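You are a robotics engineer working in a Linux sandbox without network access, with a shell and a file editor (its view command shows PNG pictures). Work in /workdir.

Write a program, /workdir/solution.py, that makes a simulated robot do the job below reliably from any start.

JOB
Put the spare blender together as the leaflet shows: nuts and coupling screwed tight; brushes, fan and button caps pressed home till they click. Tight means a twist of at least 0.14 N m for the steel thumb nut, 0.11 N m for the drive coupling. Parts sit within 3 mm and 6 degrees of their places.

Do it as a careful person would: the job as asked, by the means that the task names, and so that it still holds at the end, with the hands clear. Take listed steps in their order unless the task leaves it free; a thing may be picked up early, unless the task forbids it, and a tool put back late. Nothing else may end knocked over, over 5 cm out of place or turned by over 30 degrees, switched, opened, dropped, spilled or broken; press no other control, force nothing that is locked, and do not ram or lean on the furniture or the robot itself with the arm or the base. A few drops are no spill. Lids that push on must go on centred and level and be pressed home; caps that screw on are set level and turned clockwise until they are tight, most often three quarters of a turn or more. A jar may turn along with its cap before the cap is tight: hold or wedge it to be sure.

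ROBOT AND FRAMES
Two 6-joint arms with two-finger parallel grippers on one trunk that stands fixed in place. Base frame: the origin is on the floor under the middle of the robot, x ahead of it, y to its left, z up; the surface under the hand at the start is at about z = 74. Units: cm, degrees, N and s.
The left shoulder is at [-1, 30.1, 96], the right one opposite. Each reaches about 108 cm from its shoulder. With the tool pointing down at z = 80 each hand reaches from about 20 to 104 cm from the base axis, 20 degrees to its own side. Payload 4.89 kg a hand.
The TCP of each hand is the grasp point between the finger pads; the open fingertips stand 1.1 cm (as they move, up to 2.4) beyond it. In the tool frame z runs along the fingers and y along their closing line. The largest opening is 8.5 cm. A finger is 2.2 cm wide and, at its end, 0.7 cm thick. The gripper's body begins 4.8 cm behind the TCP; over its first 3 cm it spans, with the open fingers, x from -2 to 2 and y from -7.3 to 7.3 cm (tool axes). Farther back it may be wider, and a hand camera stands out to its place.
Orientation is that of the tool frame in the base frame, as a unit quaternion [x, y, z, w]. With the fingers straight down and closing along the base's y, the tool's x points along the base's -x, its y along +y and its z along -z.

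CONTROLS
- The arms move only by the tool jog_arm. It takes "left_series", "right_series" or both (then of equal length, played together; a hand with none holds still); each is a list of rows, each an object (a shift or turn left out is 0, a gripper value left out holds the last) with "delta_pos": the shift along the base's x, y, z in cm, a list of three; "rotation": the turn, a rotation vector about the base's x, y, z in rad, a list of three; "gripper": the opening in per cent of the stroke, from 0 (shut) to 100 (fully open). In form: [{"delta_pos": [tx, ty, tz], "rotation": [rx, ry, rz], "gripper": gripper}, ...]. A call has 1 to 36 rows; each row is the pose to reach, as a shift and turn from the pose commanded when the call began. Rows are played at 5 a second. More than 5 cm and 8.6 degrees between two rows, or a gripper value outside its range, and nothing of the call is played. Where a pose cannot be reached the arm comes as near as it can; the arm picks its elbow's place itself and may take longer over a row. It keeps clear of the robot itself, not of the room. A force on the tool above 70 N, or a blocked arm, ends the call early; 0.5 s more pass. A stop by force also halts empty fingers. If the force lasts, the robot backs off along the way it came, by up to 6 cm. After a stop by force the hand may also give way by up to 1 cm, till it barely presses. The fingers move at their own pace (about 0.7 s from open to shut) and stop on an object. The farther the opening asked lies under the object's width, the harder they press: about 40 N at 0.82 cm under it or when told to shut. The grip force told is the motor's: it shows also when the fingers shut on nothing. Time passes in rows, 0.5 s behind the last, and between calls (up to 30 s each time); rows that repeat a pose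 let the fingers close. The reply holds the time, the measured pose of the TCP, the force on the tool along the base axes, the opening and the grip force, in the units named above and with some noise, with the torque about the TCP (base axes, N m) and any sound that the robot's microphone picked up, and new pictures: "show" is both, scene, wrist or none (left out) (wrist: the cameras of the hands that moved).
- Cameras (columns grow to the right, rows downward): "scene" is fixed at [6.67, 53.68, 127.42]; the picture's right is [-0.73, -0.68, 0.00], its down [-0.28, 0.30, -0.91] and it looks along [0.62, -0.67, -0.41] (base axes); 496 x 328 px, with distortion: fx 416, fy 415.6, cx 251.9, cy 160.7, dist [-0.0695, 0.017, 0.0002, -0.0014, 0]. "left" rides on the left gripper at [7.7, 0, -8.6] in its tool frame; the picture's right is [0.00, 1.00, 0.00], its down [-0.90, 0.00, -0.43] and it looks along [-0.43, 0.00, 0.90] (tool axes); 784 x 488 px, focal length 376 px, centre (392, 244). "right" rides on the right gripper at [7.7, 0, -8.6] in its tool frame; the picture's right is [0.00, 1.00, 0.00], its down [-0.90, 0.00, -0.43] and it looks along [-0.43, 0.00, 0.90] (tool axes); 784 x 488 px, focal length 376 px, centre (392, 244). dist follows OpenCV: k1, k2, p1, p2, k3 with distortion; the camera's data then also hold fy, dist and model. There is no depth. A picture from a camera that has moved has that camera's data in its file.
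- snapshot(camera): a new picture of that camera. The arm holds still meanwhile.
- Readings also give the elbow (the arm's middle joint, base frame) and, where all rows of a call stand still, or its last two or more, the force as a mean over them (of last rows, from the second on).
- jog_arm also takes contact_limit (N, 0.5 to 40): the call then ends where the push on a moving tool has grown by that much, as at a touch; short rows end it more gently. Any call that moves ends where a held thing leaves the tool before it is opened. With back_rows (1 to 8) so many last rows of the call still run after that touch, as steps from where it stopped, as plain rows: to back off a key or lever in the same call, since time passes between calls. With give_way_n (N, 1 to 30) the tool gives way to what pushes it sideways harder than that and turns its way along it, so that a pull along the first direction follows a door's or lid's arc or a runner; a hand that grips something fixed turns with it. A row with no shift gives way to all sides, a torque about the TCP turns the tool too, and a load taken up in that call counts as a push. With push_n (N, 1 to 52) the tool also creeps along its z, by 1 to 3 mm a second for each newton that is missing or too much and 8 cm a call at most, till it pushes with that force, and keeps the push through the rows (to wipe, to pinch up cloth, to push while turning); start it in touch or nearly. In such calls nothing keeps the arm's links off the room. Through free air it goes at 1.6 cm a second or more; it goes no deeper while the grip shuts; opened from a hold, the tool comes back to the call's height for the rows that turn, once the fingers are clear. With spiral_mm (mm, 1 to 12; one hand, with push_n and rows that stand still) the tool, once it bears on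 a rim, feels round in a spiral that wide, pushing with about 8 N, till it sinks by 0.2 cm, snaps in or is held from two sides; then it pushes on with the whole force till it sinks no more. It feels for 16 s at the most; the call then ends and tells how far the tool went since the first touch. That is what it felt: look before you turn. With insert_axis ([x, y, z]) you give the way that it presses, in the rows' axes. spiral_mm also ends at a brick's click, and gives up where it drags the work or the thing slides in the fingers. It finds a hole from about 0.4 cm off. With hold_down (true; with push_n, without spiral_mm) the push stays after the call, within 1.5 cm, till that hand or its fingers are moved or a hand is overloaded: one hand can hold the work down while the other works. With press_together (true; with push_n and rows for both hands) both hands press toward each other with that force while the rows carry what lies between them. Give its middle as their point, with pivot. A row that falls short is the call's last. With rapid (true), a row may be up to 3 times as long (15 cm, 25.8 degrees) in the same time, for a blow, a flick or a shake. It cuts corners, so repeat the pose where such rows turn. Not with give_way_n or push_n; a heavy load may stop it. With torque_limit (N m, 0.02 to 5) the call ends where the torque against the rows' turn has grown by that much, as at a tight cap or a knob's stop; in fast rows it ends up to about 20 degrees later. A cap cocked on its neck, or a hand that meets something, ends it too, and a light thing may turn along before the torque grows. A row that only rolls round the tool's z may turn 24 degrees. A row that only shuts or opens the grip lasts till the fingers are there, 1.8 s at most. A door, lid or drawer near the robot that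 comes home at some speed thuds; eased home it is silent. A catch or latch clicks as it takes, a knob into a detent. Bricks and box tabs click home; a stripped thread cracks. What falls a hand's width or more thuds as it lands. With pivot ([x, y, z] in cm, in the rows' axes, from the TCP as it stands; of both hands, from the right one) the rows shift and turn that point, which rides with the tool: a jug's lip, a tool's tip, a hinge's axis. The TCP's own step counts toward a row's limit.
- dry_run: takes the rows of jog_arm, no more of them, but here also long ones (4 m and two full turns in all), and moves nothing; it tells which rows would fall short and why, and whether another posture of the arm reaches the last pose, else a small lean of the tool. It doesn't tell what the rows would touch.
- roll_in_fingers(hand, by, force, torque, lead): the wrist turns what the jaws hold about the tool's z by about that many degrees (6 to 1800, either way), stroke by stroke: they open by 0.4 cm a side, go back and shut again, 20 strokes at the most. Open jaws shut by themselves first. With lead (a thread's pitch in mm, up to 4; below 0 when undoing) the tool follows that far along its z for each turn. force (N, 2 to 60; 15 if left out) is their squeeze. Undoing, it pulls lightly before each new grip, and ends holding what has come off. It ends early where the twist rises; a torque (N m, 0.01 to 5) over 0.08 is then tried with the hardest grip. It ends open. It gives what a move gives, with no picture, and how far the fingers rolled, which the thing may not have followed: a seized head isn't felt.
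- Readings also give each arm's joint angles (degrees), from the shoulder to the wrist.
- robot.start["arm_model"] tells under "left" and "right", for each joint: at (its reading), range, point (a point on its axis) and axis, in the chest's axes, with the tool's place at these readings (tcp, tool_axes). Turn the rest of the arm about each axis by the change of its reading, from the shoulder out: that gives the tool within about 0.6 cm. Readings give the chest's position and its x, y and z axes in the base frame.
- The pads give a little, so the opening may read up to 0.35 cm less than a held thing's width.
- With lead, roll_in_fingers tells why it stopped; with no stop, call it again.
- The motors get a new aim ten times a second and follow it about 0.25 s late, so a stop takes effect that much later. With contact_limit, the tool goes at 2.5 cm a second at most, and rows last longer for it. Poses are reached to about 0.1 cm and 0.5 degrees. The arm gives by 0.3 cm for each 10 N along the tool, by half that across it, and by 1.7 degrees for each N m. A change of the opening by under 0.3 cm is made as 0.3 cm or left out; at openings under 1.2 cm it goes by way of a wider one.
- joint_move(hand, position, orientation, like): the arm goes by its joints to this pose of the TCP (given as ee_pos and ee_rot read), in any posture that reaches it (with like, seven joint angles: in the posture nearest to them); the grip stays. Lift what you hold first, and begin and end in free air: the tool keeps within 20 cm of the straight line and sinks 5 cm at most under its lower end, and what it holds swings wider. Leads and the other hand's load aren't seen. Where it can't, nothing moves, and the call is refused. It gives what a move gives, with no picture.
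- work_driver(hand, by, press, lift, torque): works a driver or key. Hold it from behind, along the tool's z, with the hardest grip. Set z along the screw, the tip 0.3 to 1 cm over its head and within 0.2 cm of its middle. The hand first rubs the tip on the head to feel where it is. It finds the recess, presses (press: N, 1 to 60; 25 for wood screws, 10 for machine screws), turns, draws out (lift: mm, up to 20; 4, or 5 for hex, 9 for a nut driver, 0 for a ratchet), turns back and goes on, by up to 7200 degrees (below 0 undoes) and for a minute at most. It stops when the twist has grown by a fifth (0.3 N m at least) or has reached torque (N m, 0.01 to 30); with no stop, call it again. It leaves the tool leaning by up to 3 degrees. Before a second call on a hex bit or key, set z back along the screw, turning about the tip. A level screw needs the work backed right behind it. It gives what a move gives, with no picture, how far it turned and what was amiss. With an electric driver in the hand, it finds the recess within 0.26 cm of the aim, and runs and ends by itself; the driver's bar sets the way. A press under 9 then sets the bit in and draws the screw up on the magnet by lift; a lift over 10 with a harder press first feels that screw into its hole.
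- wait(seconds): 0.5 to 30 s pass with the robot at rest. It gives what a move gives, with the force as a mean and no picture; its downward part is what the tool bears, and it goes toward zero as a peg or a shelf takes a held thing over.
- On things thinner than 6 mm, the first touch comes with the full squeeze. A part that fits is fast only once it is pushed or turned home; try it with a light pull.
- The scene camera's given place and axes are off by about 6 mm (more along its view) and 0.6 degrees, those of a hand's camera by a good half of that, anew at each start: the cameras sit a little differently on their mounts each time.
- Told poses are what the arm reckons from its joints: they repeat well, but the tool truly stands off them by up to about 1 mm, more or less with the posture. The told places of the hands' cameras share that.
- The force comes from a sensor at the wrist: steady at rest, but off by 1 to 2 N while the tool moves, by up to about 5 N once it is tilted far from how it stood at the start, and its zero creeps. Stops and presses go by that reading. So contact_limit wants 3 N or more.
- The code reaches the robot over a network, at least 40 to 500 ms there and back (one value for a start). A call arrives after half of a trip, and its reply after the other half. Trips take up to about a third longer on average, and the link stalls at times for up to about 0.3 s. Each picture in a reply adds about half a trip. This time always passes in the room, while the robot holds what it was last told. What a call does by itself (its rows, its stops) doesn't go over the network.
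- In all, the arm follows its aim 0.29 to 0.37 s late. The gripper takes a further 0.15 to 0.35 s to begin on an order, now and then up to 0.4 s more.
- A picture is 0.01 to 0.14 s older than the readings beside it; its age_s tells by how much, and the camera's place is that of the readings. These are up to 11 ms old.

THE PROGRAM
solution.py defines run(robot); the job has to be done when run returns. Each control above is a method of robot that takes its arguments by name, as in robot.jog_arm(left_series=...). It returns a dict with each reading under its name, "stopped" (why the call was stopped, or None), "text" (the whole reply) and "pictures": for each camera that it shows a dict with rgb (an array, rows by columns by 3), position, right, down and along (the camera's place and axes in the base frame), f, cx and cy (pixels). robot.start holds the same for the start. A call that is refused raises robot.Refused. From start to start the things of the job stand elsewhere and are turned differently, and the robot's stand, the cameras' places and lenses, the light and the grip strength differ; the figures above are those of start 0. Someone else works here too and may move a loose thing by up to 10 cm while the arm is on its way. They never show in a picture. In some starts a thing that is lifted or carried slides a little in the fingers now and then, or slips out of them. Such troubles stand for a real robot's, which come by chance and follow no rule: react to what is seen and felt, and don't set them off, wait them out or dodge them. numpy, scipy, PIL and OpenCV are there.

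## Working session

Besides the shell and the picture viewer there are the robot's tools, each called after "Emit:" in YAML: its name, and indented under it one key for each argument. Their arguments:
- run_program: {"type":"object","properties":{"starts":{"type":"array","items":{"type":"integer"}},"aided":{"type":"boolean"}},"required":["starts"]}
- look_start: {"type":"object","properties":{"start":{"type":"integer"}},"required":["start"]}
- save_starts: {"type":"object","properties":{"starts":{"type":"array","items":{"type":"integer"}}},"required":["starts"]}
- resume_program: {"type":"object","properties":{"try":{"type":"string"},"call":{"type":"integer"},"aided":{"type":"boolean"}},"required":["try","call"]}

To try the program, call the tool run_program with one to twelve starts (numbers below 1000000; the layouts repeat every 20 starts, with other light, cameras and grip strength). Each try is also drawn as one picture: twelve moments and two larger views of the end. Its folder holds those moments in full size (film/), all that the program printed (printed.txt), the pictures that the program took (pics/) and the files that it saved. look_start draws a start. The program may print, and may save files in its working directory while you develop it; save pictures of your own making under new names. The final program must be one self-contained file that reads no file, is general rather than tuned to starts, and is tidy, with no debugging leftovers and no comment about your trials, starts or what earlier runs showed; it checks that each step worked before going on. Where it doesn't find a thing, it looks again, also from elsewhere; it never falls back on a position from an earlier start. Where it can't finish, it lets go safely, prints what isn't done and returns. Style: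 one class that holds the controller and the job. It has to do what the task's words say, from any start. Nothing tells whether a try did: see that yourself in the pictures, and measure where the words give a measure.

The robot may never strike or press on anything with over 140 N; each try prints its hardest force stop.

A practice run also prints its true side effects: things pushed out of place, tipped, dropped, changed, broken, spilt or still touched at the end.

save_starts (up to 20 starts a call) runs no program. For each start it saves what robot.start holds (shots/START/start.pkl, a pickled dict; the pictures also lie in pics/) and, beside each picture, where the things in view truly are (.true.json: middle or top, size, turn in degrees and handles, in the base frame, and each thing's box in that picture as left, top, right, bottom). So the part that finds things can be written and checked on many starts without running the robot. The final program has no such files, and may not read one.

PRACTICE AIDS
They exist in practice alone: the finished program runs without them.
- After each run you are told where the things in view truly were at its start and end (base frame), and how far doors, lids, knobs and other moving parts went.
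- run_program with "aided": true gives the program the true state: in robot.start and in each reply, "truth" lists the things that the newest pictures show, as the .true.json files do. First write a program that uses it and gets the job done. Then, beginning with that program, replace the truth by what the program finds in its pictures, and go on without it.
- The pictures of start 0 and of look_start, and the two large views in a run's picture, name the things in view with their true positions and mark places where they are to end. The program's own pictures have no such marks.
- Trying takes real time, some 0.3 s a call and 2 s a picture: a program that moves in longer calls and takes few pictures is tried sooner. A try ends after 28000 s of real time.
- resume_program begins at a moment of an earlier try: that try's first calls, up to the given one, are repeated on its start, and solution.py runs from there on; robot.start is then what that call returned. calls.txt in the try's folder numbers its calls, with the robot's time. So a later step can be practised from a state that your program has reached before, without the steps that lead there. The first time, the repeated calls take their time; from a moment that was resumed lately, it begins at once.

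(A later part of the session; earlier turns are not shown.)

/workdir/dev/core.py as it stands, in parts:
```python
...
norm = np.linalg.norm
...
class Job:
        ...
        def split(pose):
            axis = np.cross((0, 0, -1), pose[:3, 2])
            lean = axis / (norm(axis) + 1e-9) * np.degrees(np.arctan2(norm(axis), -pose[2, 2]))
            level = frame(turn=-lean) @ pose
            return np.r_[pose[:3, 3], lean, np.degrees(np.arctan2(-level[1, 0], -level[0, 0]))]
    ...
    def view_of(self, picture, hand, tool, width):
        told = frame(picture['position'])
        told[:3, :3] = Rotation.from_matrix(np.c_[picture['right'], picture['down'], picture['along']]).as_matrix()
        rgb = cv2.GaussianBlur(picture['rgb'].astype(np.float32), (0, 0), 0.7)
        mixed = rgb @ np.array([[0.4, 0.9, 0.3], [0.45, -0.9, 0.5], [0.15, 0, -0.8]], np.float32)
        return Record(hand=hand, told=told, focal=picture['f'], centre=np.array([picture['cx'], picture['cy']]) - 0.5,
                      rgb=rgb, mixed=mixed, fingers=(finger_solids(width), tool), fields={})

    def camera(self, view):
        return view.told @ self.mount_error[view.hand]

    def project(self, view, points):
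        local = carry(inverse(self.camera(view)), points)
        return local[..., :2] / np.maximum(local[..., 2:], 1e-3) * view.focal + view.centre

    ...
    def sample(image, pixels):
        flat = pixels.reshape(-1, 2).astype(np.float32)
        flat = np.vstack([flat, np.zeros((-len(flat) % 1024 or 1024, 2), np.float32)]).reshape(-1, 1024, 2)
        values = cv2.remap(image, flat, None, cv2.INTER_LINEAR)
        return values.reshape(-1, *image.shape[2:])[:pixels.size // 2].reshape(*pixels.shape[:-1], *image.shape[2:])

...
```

```bash
cd /workdir
cat > dev/off.py <<'EOF'
import pickle,sys,time,os
exec(open('/workdir/dev/core.py').read())
for f in os.environ.get('PARTS','').split():
    exec(open('/workdir/dev/'+f).read())
np.set_printoptions(precision=2, suppress=True, linewidth=200)
def load(s,J=None):
    j=(J or Job)(Record(start={})); vs=[]; truth={}
    for d in pickle.load(open(f'/workdir/data/sv_{s}.pkl','rb')):
        p=dict(d['pic']); p['rgb']=cv2.imdecode(p['rgb'],1)
        vs.append(j.view_of(p,d['hand'],d['tool'],d['width']))
        for t in d['truth'] or []:
            truth[(t['name'],round(t['middle'][0]),round(t['middle'][1]))]=t
    return j,vs,list(truth.values())
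def save(name,rgb): cv2.imwrite('/workdir/view/'+name,np.ascontiguousarray(rgb[:,:,::-1].clip(0,255).astype('u1')))
EOF
python3 - <<'EOF'
import pickle
d=pickle.load(open('/workdir/data/sv_0.pkl','rb'))
print(d[5]['truth'][:3]); print(d[5]['pic'].keys())
EOF
```

```text
[{'name': 'rubber mount', 'centre': [52.2, 6.1, 74.7], 'size': [1.6, 1.6, 1.4], 'yaw': 128.0, 'tilt': 0, 'foot_top_z': [74.0, 75.4]}, {'name': 'rubber mount', 'centre': [60.0, -18.1, 74.7], 'size': [1.6, 1.6, 1.4], 'yaw': -147.0, 'tilt': 0, 'foot_top_z': [74.0, 75.4]}, {'name': 'rubber mount', 'centre': [91.3, -19.2, 74.7], 'size': [1.6, 1.6, 1.4], 'yaw': -19.0, 'tilt': 0, 'foot_top_z': [74.0, 75.4]}]
dict_keys(['position', 'right', 'down', 'along', 'f', 'cx', 'cy', 'age_s', 'rgb'])
```

```bash
cd /workdir && sed -i "s/t\['middle'\]/t['centre']/g" dev/off.py && cat > /tmp/a.py <<'EOF'
exec(open('/workdir/dev/off.py').read())
ims=[]
for s in (0,9,17,2):
    j,vs,tr=load(s)
    X,Y=np.meshgrid(np.arange(112,25,-.15),np.arange(40,-78,-.15),indexing='ij')
    P=np.dstack([X,Y,0*X+74.5]); best=np.full(X.shape,1e9); out=np.zeros((*X.shape,3))
    for v in vs[2:]:
        u=j.project(v,P); ok=(u[...,0]>2)&(u[...,0]<781)&(u[...,1]>2)&((u[...,1]<275)|((abs(u[...,0]-392)<90)&(u[...,1]<420)))
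        d=norm(P-j.camera(v)[:3,3],axis=-1); m=ok&(d<best); best[m]=d[m]; out[m]=j.sample(v.rgb,u)[m]
    ims.append(out)
save('a.jpg',np.vstack([np.hstack(ims[:2]),np.hstack(ims[2:])]))
EOF
python3 /tmp/a.py
```

```text
(no output)
```

View /workdir/view/a.jpg

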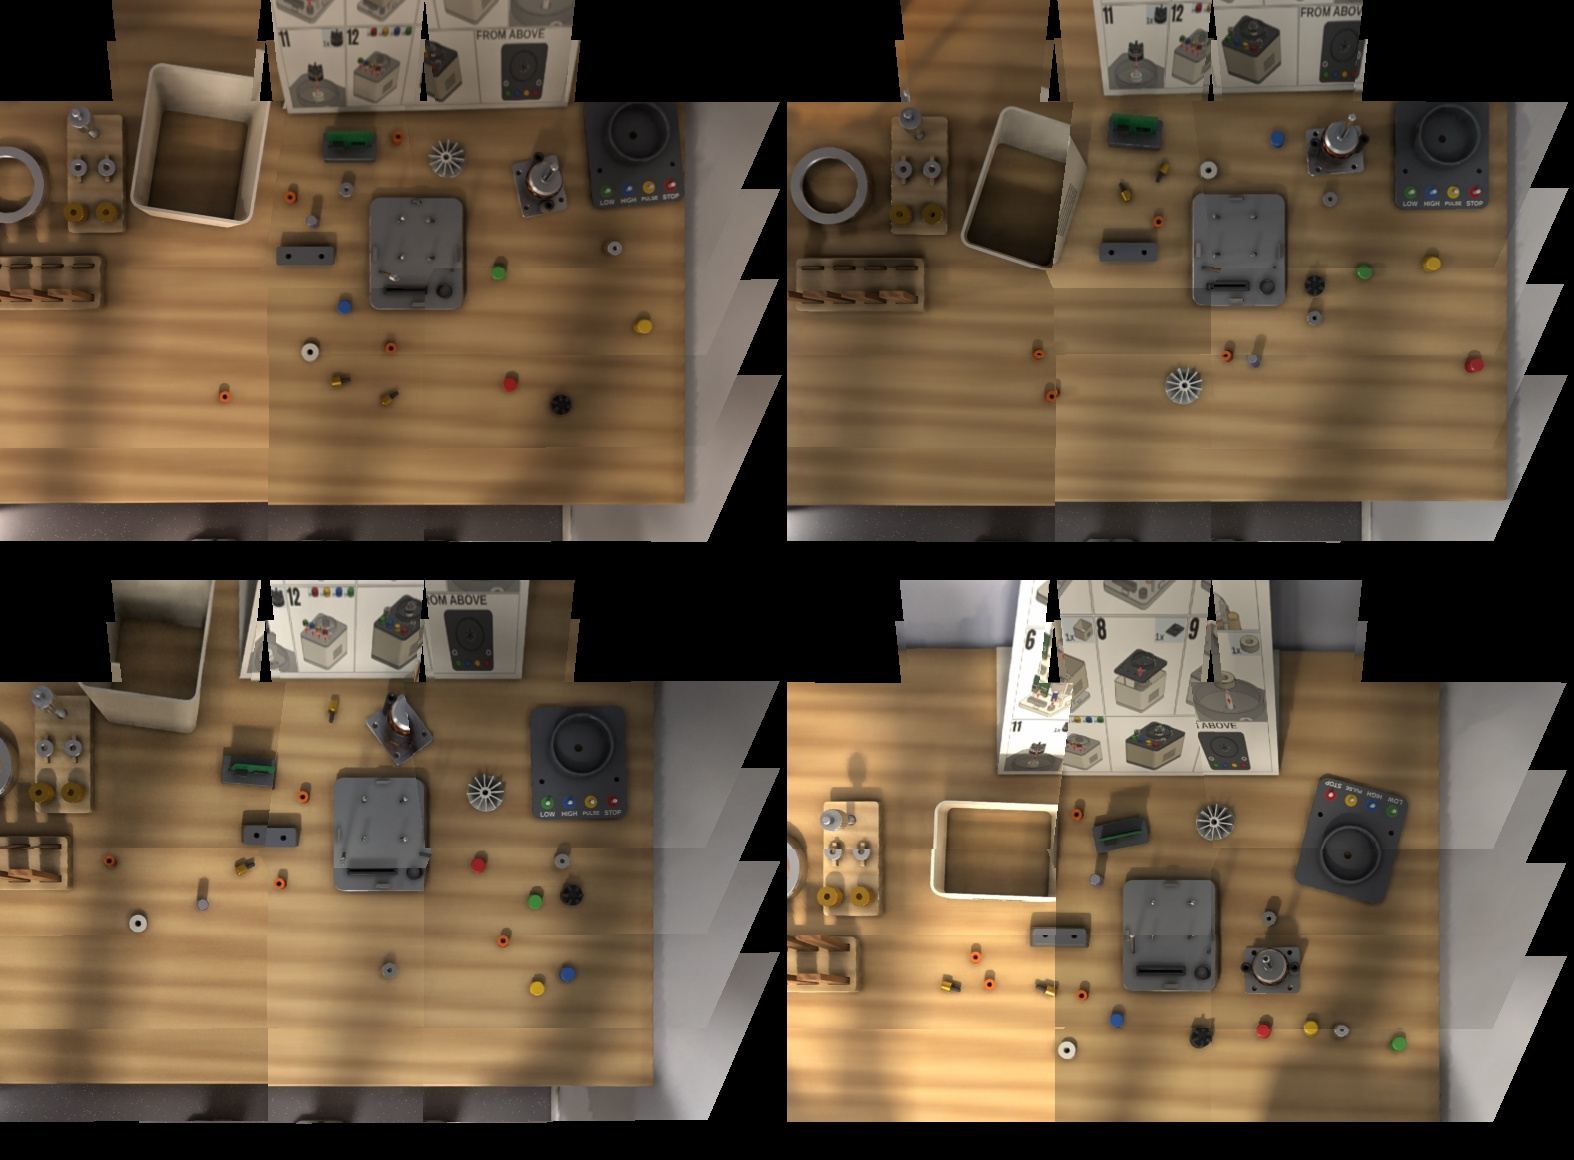

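```bash
cd /workdir && cat > /tmp/a.py <<'EOF'
exec(open('/workdir/dev/off.py').read())
from collections import defaultdict
def shade(rgb):
    l=np.log(rgb+8); return np.stack([l.mean(-1),l[...,0]-l[...,1],l[...,1]-l[...,2]],-1)
S=defaultdict(list)
PR={'rubber mount':(.55,1.4),'shaft seal':(.85,.9),'steel thumb nut':(.65,2),'drive coupling':(.8,1.5),'capacitor':(.3,3.2),'cooling fan':(1.7,.8),'carbon brush':None,
'blender deck':(3,.55),'blender motor':(1.3,5.5),'circuit board':(0,3.5)}
for s in range(20):
    j,vs,tr=load(s)
    ref={h:np.median(np.vstack([shade(v.rgb[:280:4,::4]).reshape(-1,3) for v in vs[2:] if v.hand==h]),0) for h in('left','right')}
    print(s,ref['left'],ref['right'])
    for v in vs[2:]:
        sh=shade(v.rgb)-ref[v.hand]
        for t in tr:
            pr=(.4,1.2) if 'cap' in t['name'].split() else PR.get(t['name'])
            if not pr: continue
            a=np.arange(8)*np.pi/4; P=np.c_[t['centre'][0]+pr[0]*np.cos(a),t['centre'][1]+pr[0]*np.sin(a),0*a+74+pr[1]]
            u=j.project(v,P)
            if (u[:,0]>60).all() and (u[:,0]<720).all() and (u[:,1]>5).all() and (u[:,1]<275).all(): S[t['name']].append(np.median(j.sample(sh.astype('f4'),u),0))
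        X,Y=np.meshgrid(np.arange(33,40,3),np.arange(-50,20,5)); u=j.project(v,np.c_[X.ravel(),Y.ravel(),0*X.ravel()+74]); u=u[(u[:,0]>5)&(u[:,0]<779)&(u[:,1]>5)&(u[:,1]<275)]
        if len(u): S['table']+=list(j.sample(sh.astype('f4'),u))
for k,v in S.items(): print(k,len(v),*np.percentile(v,[10,50,90],axis=0).T)
EOF
python3 /tmp/a.py
```

```text
0 [4.68 0.27 0.38] [4.54 0.25 0.39]
1 [4.48 0.2  0.3 ] [4.52 0.18 0.26]
2 [5.01 0.23 0.38] [4.65 0.2  0.35]
3 [4.51 0.18 0.34] [4.54 0.16 0.27]
4 [4.65 0.18 0.35] [4.64 0.16 0.32]
5 [4.79 0.18 0.33] [4.59 0.17 0.31]
6 [4.53 0.25 0.43] [4.57 0.22 0.43]
7 [4.69 0.24 0.34] [4.65 0.19 0.32]
8 [4.58 0.25 0.37] [4.56 0.2  0.36]
9 [4.48 0.22 0.35] [4.6  0.19 0.33]
10 [4.82 0.24 0.33] [4.78 0.15 0.29]
11 [4.6  0.25 0.39] [4.61 0.24 0.38]
12 [4.72 0.22 0.35] [4.47 0.21 0.35]
13 [4.47 0.2  0.34] [4.59 0.22 0.34]
14 [4.69 0.25 0.39] [4.67 0.23 0.36]
15 [4.59 0.24 0.38] [4.54 0.3  0.41]
16 [4.62 0.2  0.36] [4.51 0.21 0.34]
17 [4.74 0.22 0.36] [4.76 0.19 0.33]
18 [4.62 0.25 0.37] [4.58 0.21 0.33]
19 [4.59 0.28 0.38] [4.81 0.2  0.32]
rubber mount 283 [-0.49 -0.27 -0.01] [0.21 0.44 0.48] [0.1  0.36 0.45]
table 1825 [-0.28  0.16  0.34] [-0.04  0.    0.03] [-0.07  0.01  0.04]
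shaft seal 59 [0.24 0.51 0.64] [-0.17 -0.17 -0.13] [-0.28 -0.26 -0.22]
capacitor 70 [0.03 0.12 0.21] [-0.21 -0.19 -0.1 ] [-0.39 -0.35 -0.25]
circuit board 87 [-1.83 -1.   -0.68] [-1.16 -0.76 -0.22] [-0.34  0.05  0.21]
steel thumb nut 109 [-0.15 -0.01  0.14] [-0.2  -0.17 -0.08] [-0.36 -0.32 -0.19]
blender motor 53 [-0.16 -0.04  0.09] [-0.2  -0.19 -0.18] [-0.38 -0.34 -0.32]
blender deck 29 [-0.86 -0.75 -0.52] [-0.21 -0.21 -0.2 ] [-0.38 -0.37 -0.36]
cooling fan 75 [-0.43 -0.16  0.11] [-0.18 -0.18 -0.17] [-0.29 -0.28 -0.27]
drive coupling 56 [-1.34 -1.15 -0.98] [-0.19 -0.17 -0.16] [-0.36 -0.34 -0.32]
green button cap 3 [-0.37 -0.36 -0.19] [-0.75 -0.72 -0.71] [0.29 0.29 0.34]
```

```bash
cd /workdir && cat > /tmp/a.py <<'EOF'
exec(open('/workdir/dev/off.py').read())
ims=[]
for s in (0,2,9,12):
    j,vs,tr=load(s); row=[]
    for name,z in (('circuit board',77),('carbon brush',74.7),('blender housing',78),('cooling fan',74.7)):
        t=[t for t in tr if t['name']==name][0]
        c=[(norm(j.project(v,np.array(t['centre']))-(392+(100 if s%2 else 0),150)),i) for i,v in enumerate(vs)]
        v=vs[min(c)[1]]; u=j.project(v,np.array(t['centre'])); r={'circuit board':65,'carbon brush':30,'blender housing':160,'cooling fan':45}[name]
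        row.append(cv2.resize(cv2.getRectSubPix(v.rgb,(2*r,2*r),tuple(u)),(300,300),interpolation=cv2.INTER_CUBIC))
        if s==0: print(t)
    ims.append(np.hstack(row))
save('a.jpg',np.vstack(ims))
EOF
python3 /tmp/a.py; sed -n 1,60p dev/m5.py | cut -c1-220
```

```text
{'name': 'circuit board', 'centre': [89.3, -12.0, 77.0], 'size': [6.0, 1.2, 5.5], 'yaw': -90.0, 'tilt': 4, 'foot_top_z': [74.2, 79.8]}
{'name': 'carbon brush', 'centre': [52.4, -18.1, 74.7], 'size': [1.4, 1.4, 2.9], 'yaw': -53.0, 'tilt': 90, 'foot_top_z': [74.0, 75.4]}
{'name': 'blender housing', 'centre': [86.8, 10.0, 78.6], 'size': [14.0, 16.6, 9.2], 'yaw': -99.0, 'tilt': 0, 'foot_top_z': [74.0, 83.2]}
{'name': 'cooling fan', 'centre': [88.4, -26.6, 74.7], 'size': [5.4, 5.4, 1.4], 'yaw': -127.0, 'tilt': 0, 'foot_top_z': [74.0, 75.4]}
from m4 import *
Z=74.07; ims=[]
ring=lambda p:[cyl(0,0,p['r'],0,p['h']),cyl(0,0,p['hr'],0,p['h'],1)]
solid=lambda p:[cyl(0,0,p['r'],0,p['h'])]
def one(name,model,init,fr,views,z=4,**k):
    p,sc=go(name,model,dict(z=Z,a=0)|init,fr,views,**k); ims.extend([cv2.resize(draw(p,sc,v,z),(230,230)) for v in views[:2]]); return p
one('seal',ring,dict(x=41.8,y=-1.5,r=1.3,h=.9,hr=.45),'r h hr',W('seal',[0,2,1,3]))
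one('coup',solid,dict(x=43.7,y=-21.5,r=1.5,h=1.3),'r h',W('coup',[0,2,1,3]))
one('mount',ring,dict(x=50,y=-3.9,r=.8,h=1.4,hr=.3),'r h hr',[V[6],V[0],V[2]]+W('brush',[0,2]))
one('nut',ring,dict(x=61.6,y=-31.9,r=1.03,h=2,hr=.3),'r h hr',W('motor',[1,2,0])+[V[6],V[2]])
one('capac',solid,dict(x=67.2,y=-6.2,r=.8,h=3.2),'r h',W('board',[0])+[V[1],V[2],V[3],V[5]])
one('cap',solid,dict(x=42.9,y=-51.2,r=1.1,h=1.2),'r h',W('motor',[1,2])+[V[1]])
one('fan',lambda p:[cyl(0,0,p['r'],0,p['t']),cyl(0,0,p['hub'],0,p['h']),cyl(0,0,p['hr'],0,p['h'],1)],dict(x=76,y=-23.8,r=2.7,t=.2,hub=.8,h=1.4,hr=.45),'r t hub h hr',W('fan',[0,1])+W('board',[0,3])+[V[0],V[5]])
one('brush',lambda p:[cyl(0,0,p['r'],1.45-p['h'],1.45),cyl(0,0,p['pr'],-p['l'],0.1)],dict(x=50.8,y=1.6,z=Z+.7,r=.7,h=1.3,pr=.3,l=1.45,u=90*np.cos(np.radians(-21)),v=90*np.sin(np.radians(-21))),'u v r h pr l',W('brush',[0
tile(ims,8,'view/a.png')
def deck(p):
    return [prism(0,0,p['A'],p['B'],p['cr'],0,p['th']),cyl(p['cx'],0,p['ro'],p['th'],p['rh']),cyl(p['cx'],0,p['ri'],p['th']+.1,p['rh'],1),cyl(p['cx'],0,p['sr'],0,p['th'],1)]+[cyl(p['rx'],j*p['ry'],p['rr'],0,p['th'],1) fo
Vd=W('deck',[2])+W('motor',[1,2,3])+[V[0],V[1],V[2],V[6]]+W('fan',[0,1,2])
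p,sc=go('deck',deck,dict(x=73.3,y=-44.3,z=Z,a=165,A=8.3,B=7,cr=1.5,th=.4,cx=2.2,ro=4.4,ri=4.0,rh=2.2,sr=.55,rx=-2.6,ry=5.5,rr=.4,bx=-5.7,bp=3.2,br=.95,pr=.28,ph=1.2),'a A B cr th cx ro ri rh sr rx ry rr bx bp br pr ph',V
ims=[draw(p,sc,v,2) for v in (Vd[0],Vd[1],Vd[4],Vd[9])]
hous=lambda p:[prism(0,0,p['A'],p['B'],p['cr'],0,p['h']),prism(0,0,p['A']-p['w'],p['B']-p['w'],p['cr']-p['w'],0,p['h'],1)]
Vh=W('hous',range(4),'l')
p,sc=go('hous',hous,dict(x=71.2,y=8.6,z=Z,a=88,A=8.3,B=7,cr=1.5,h=9.2,w=.3),'a A B cr h w',Vh,step=.5)
ims+=[draw(p,sc,v,1) for v in Vh[:2]]
tile(ims,3,'view/b.png')
```

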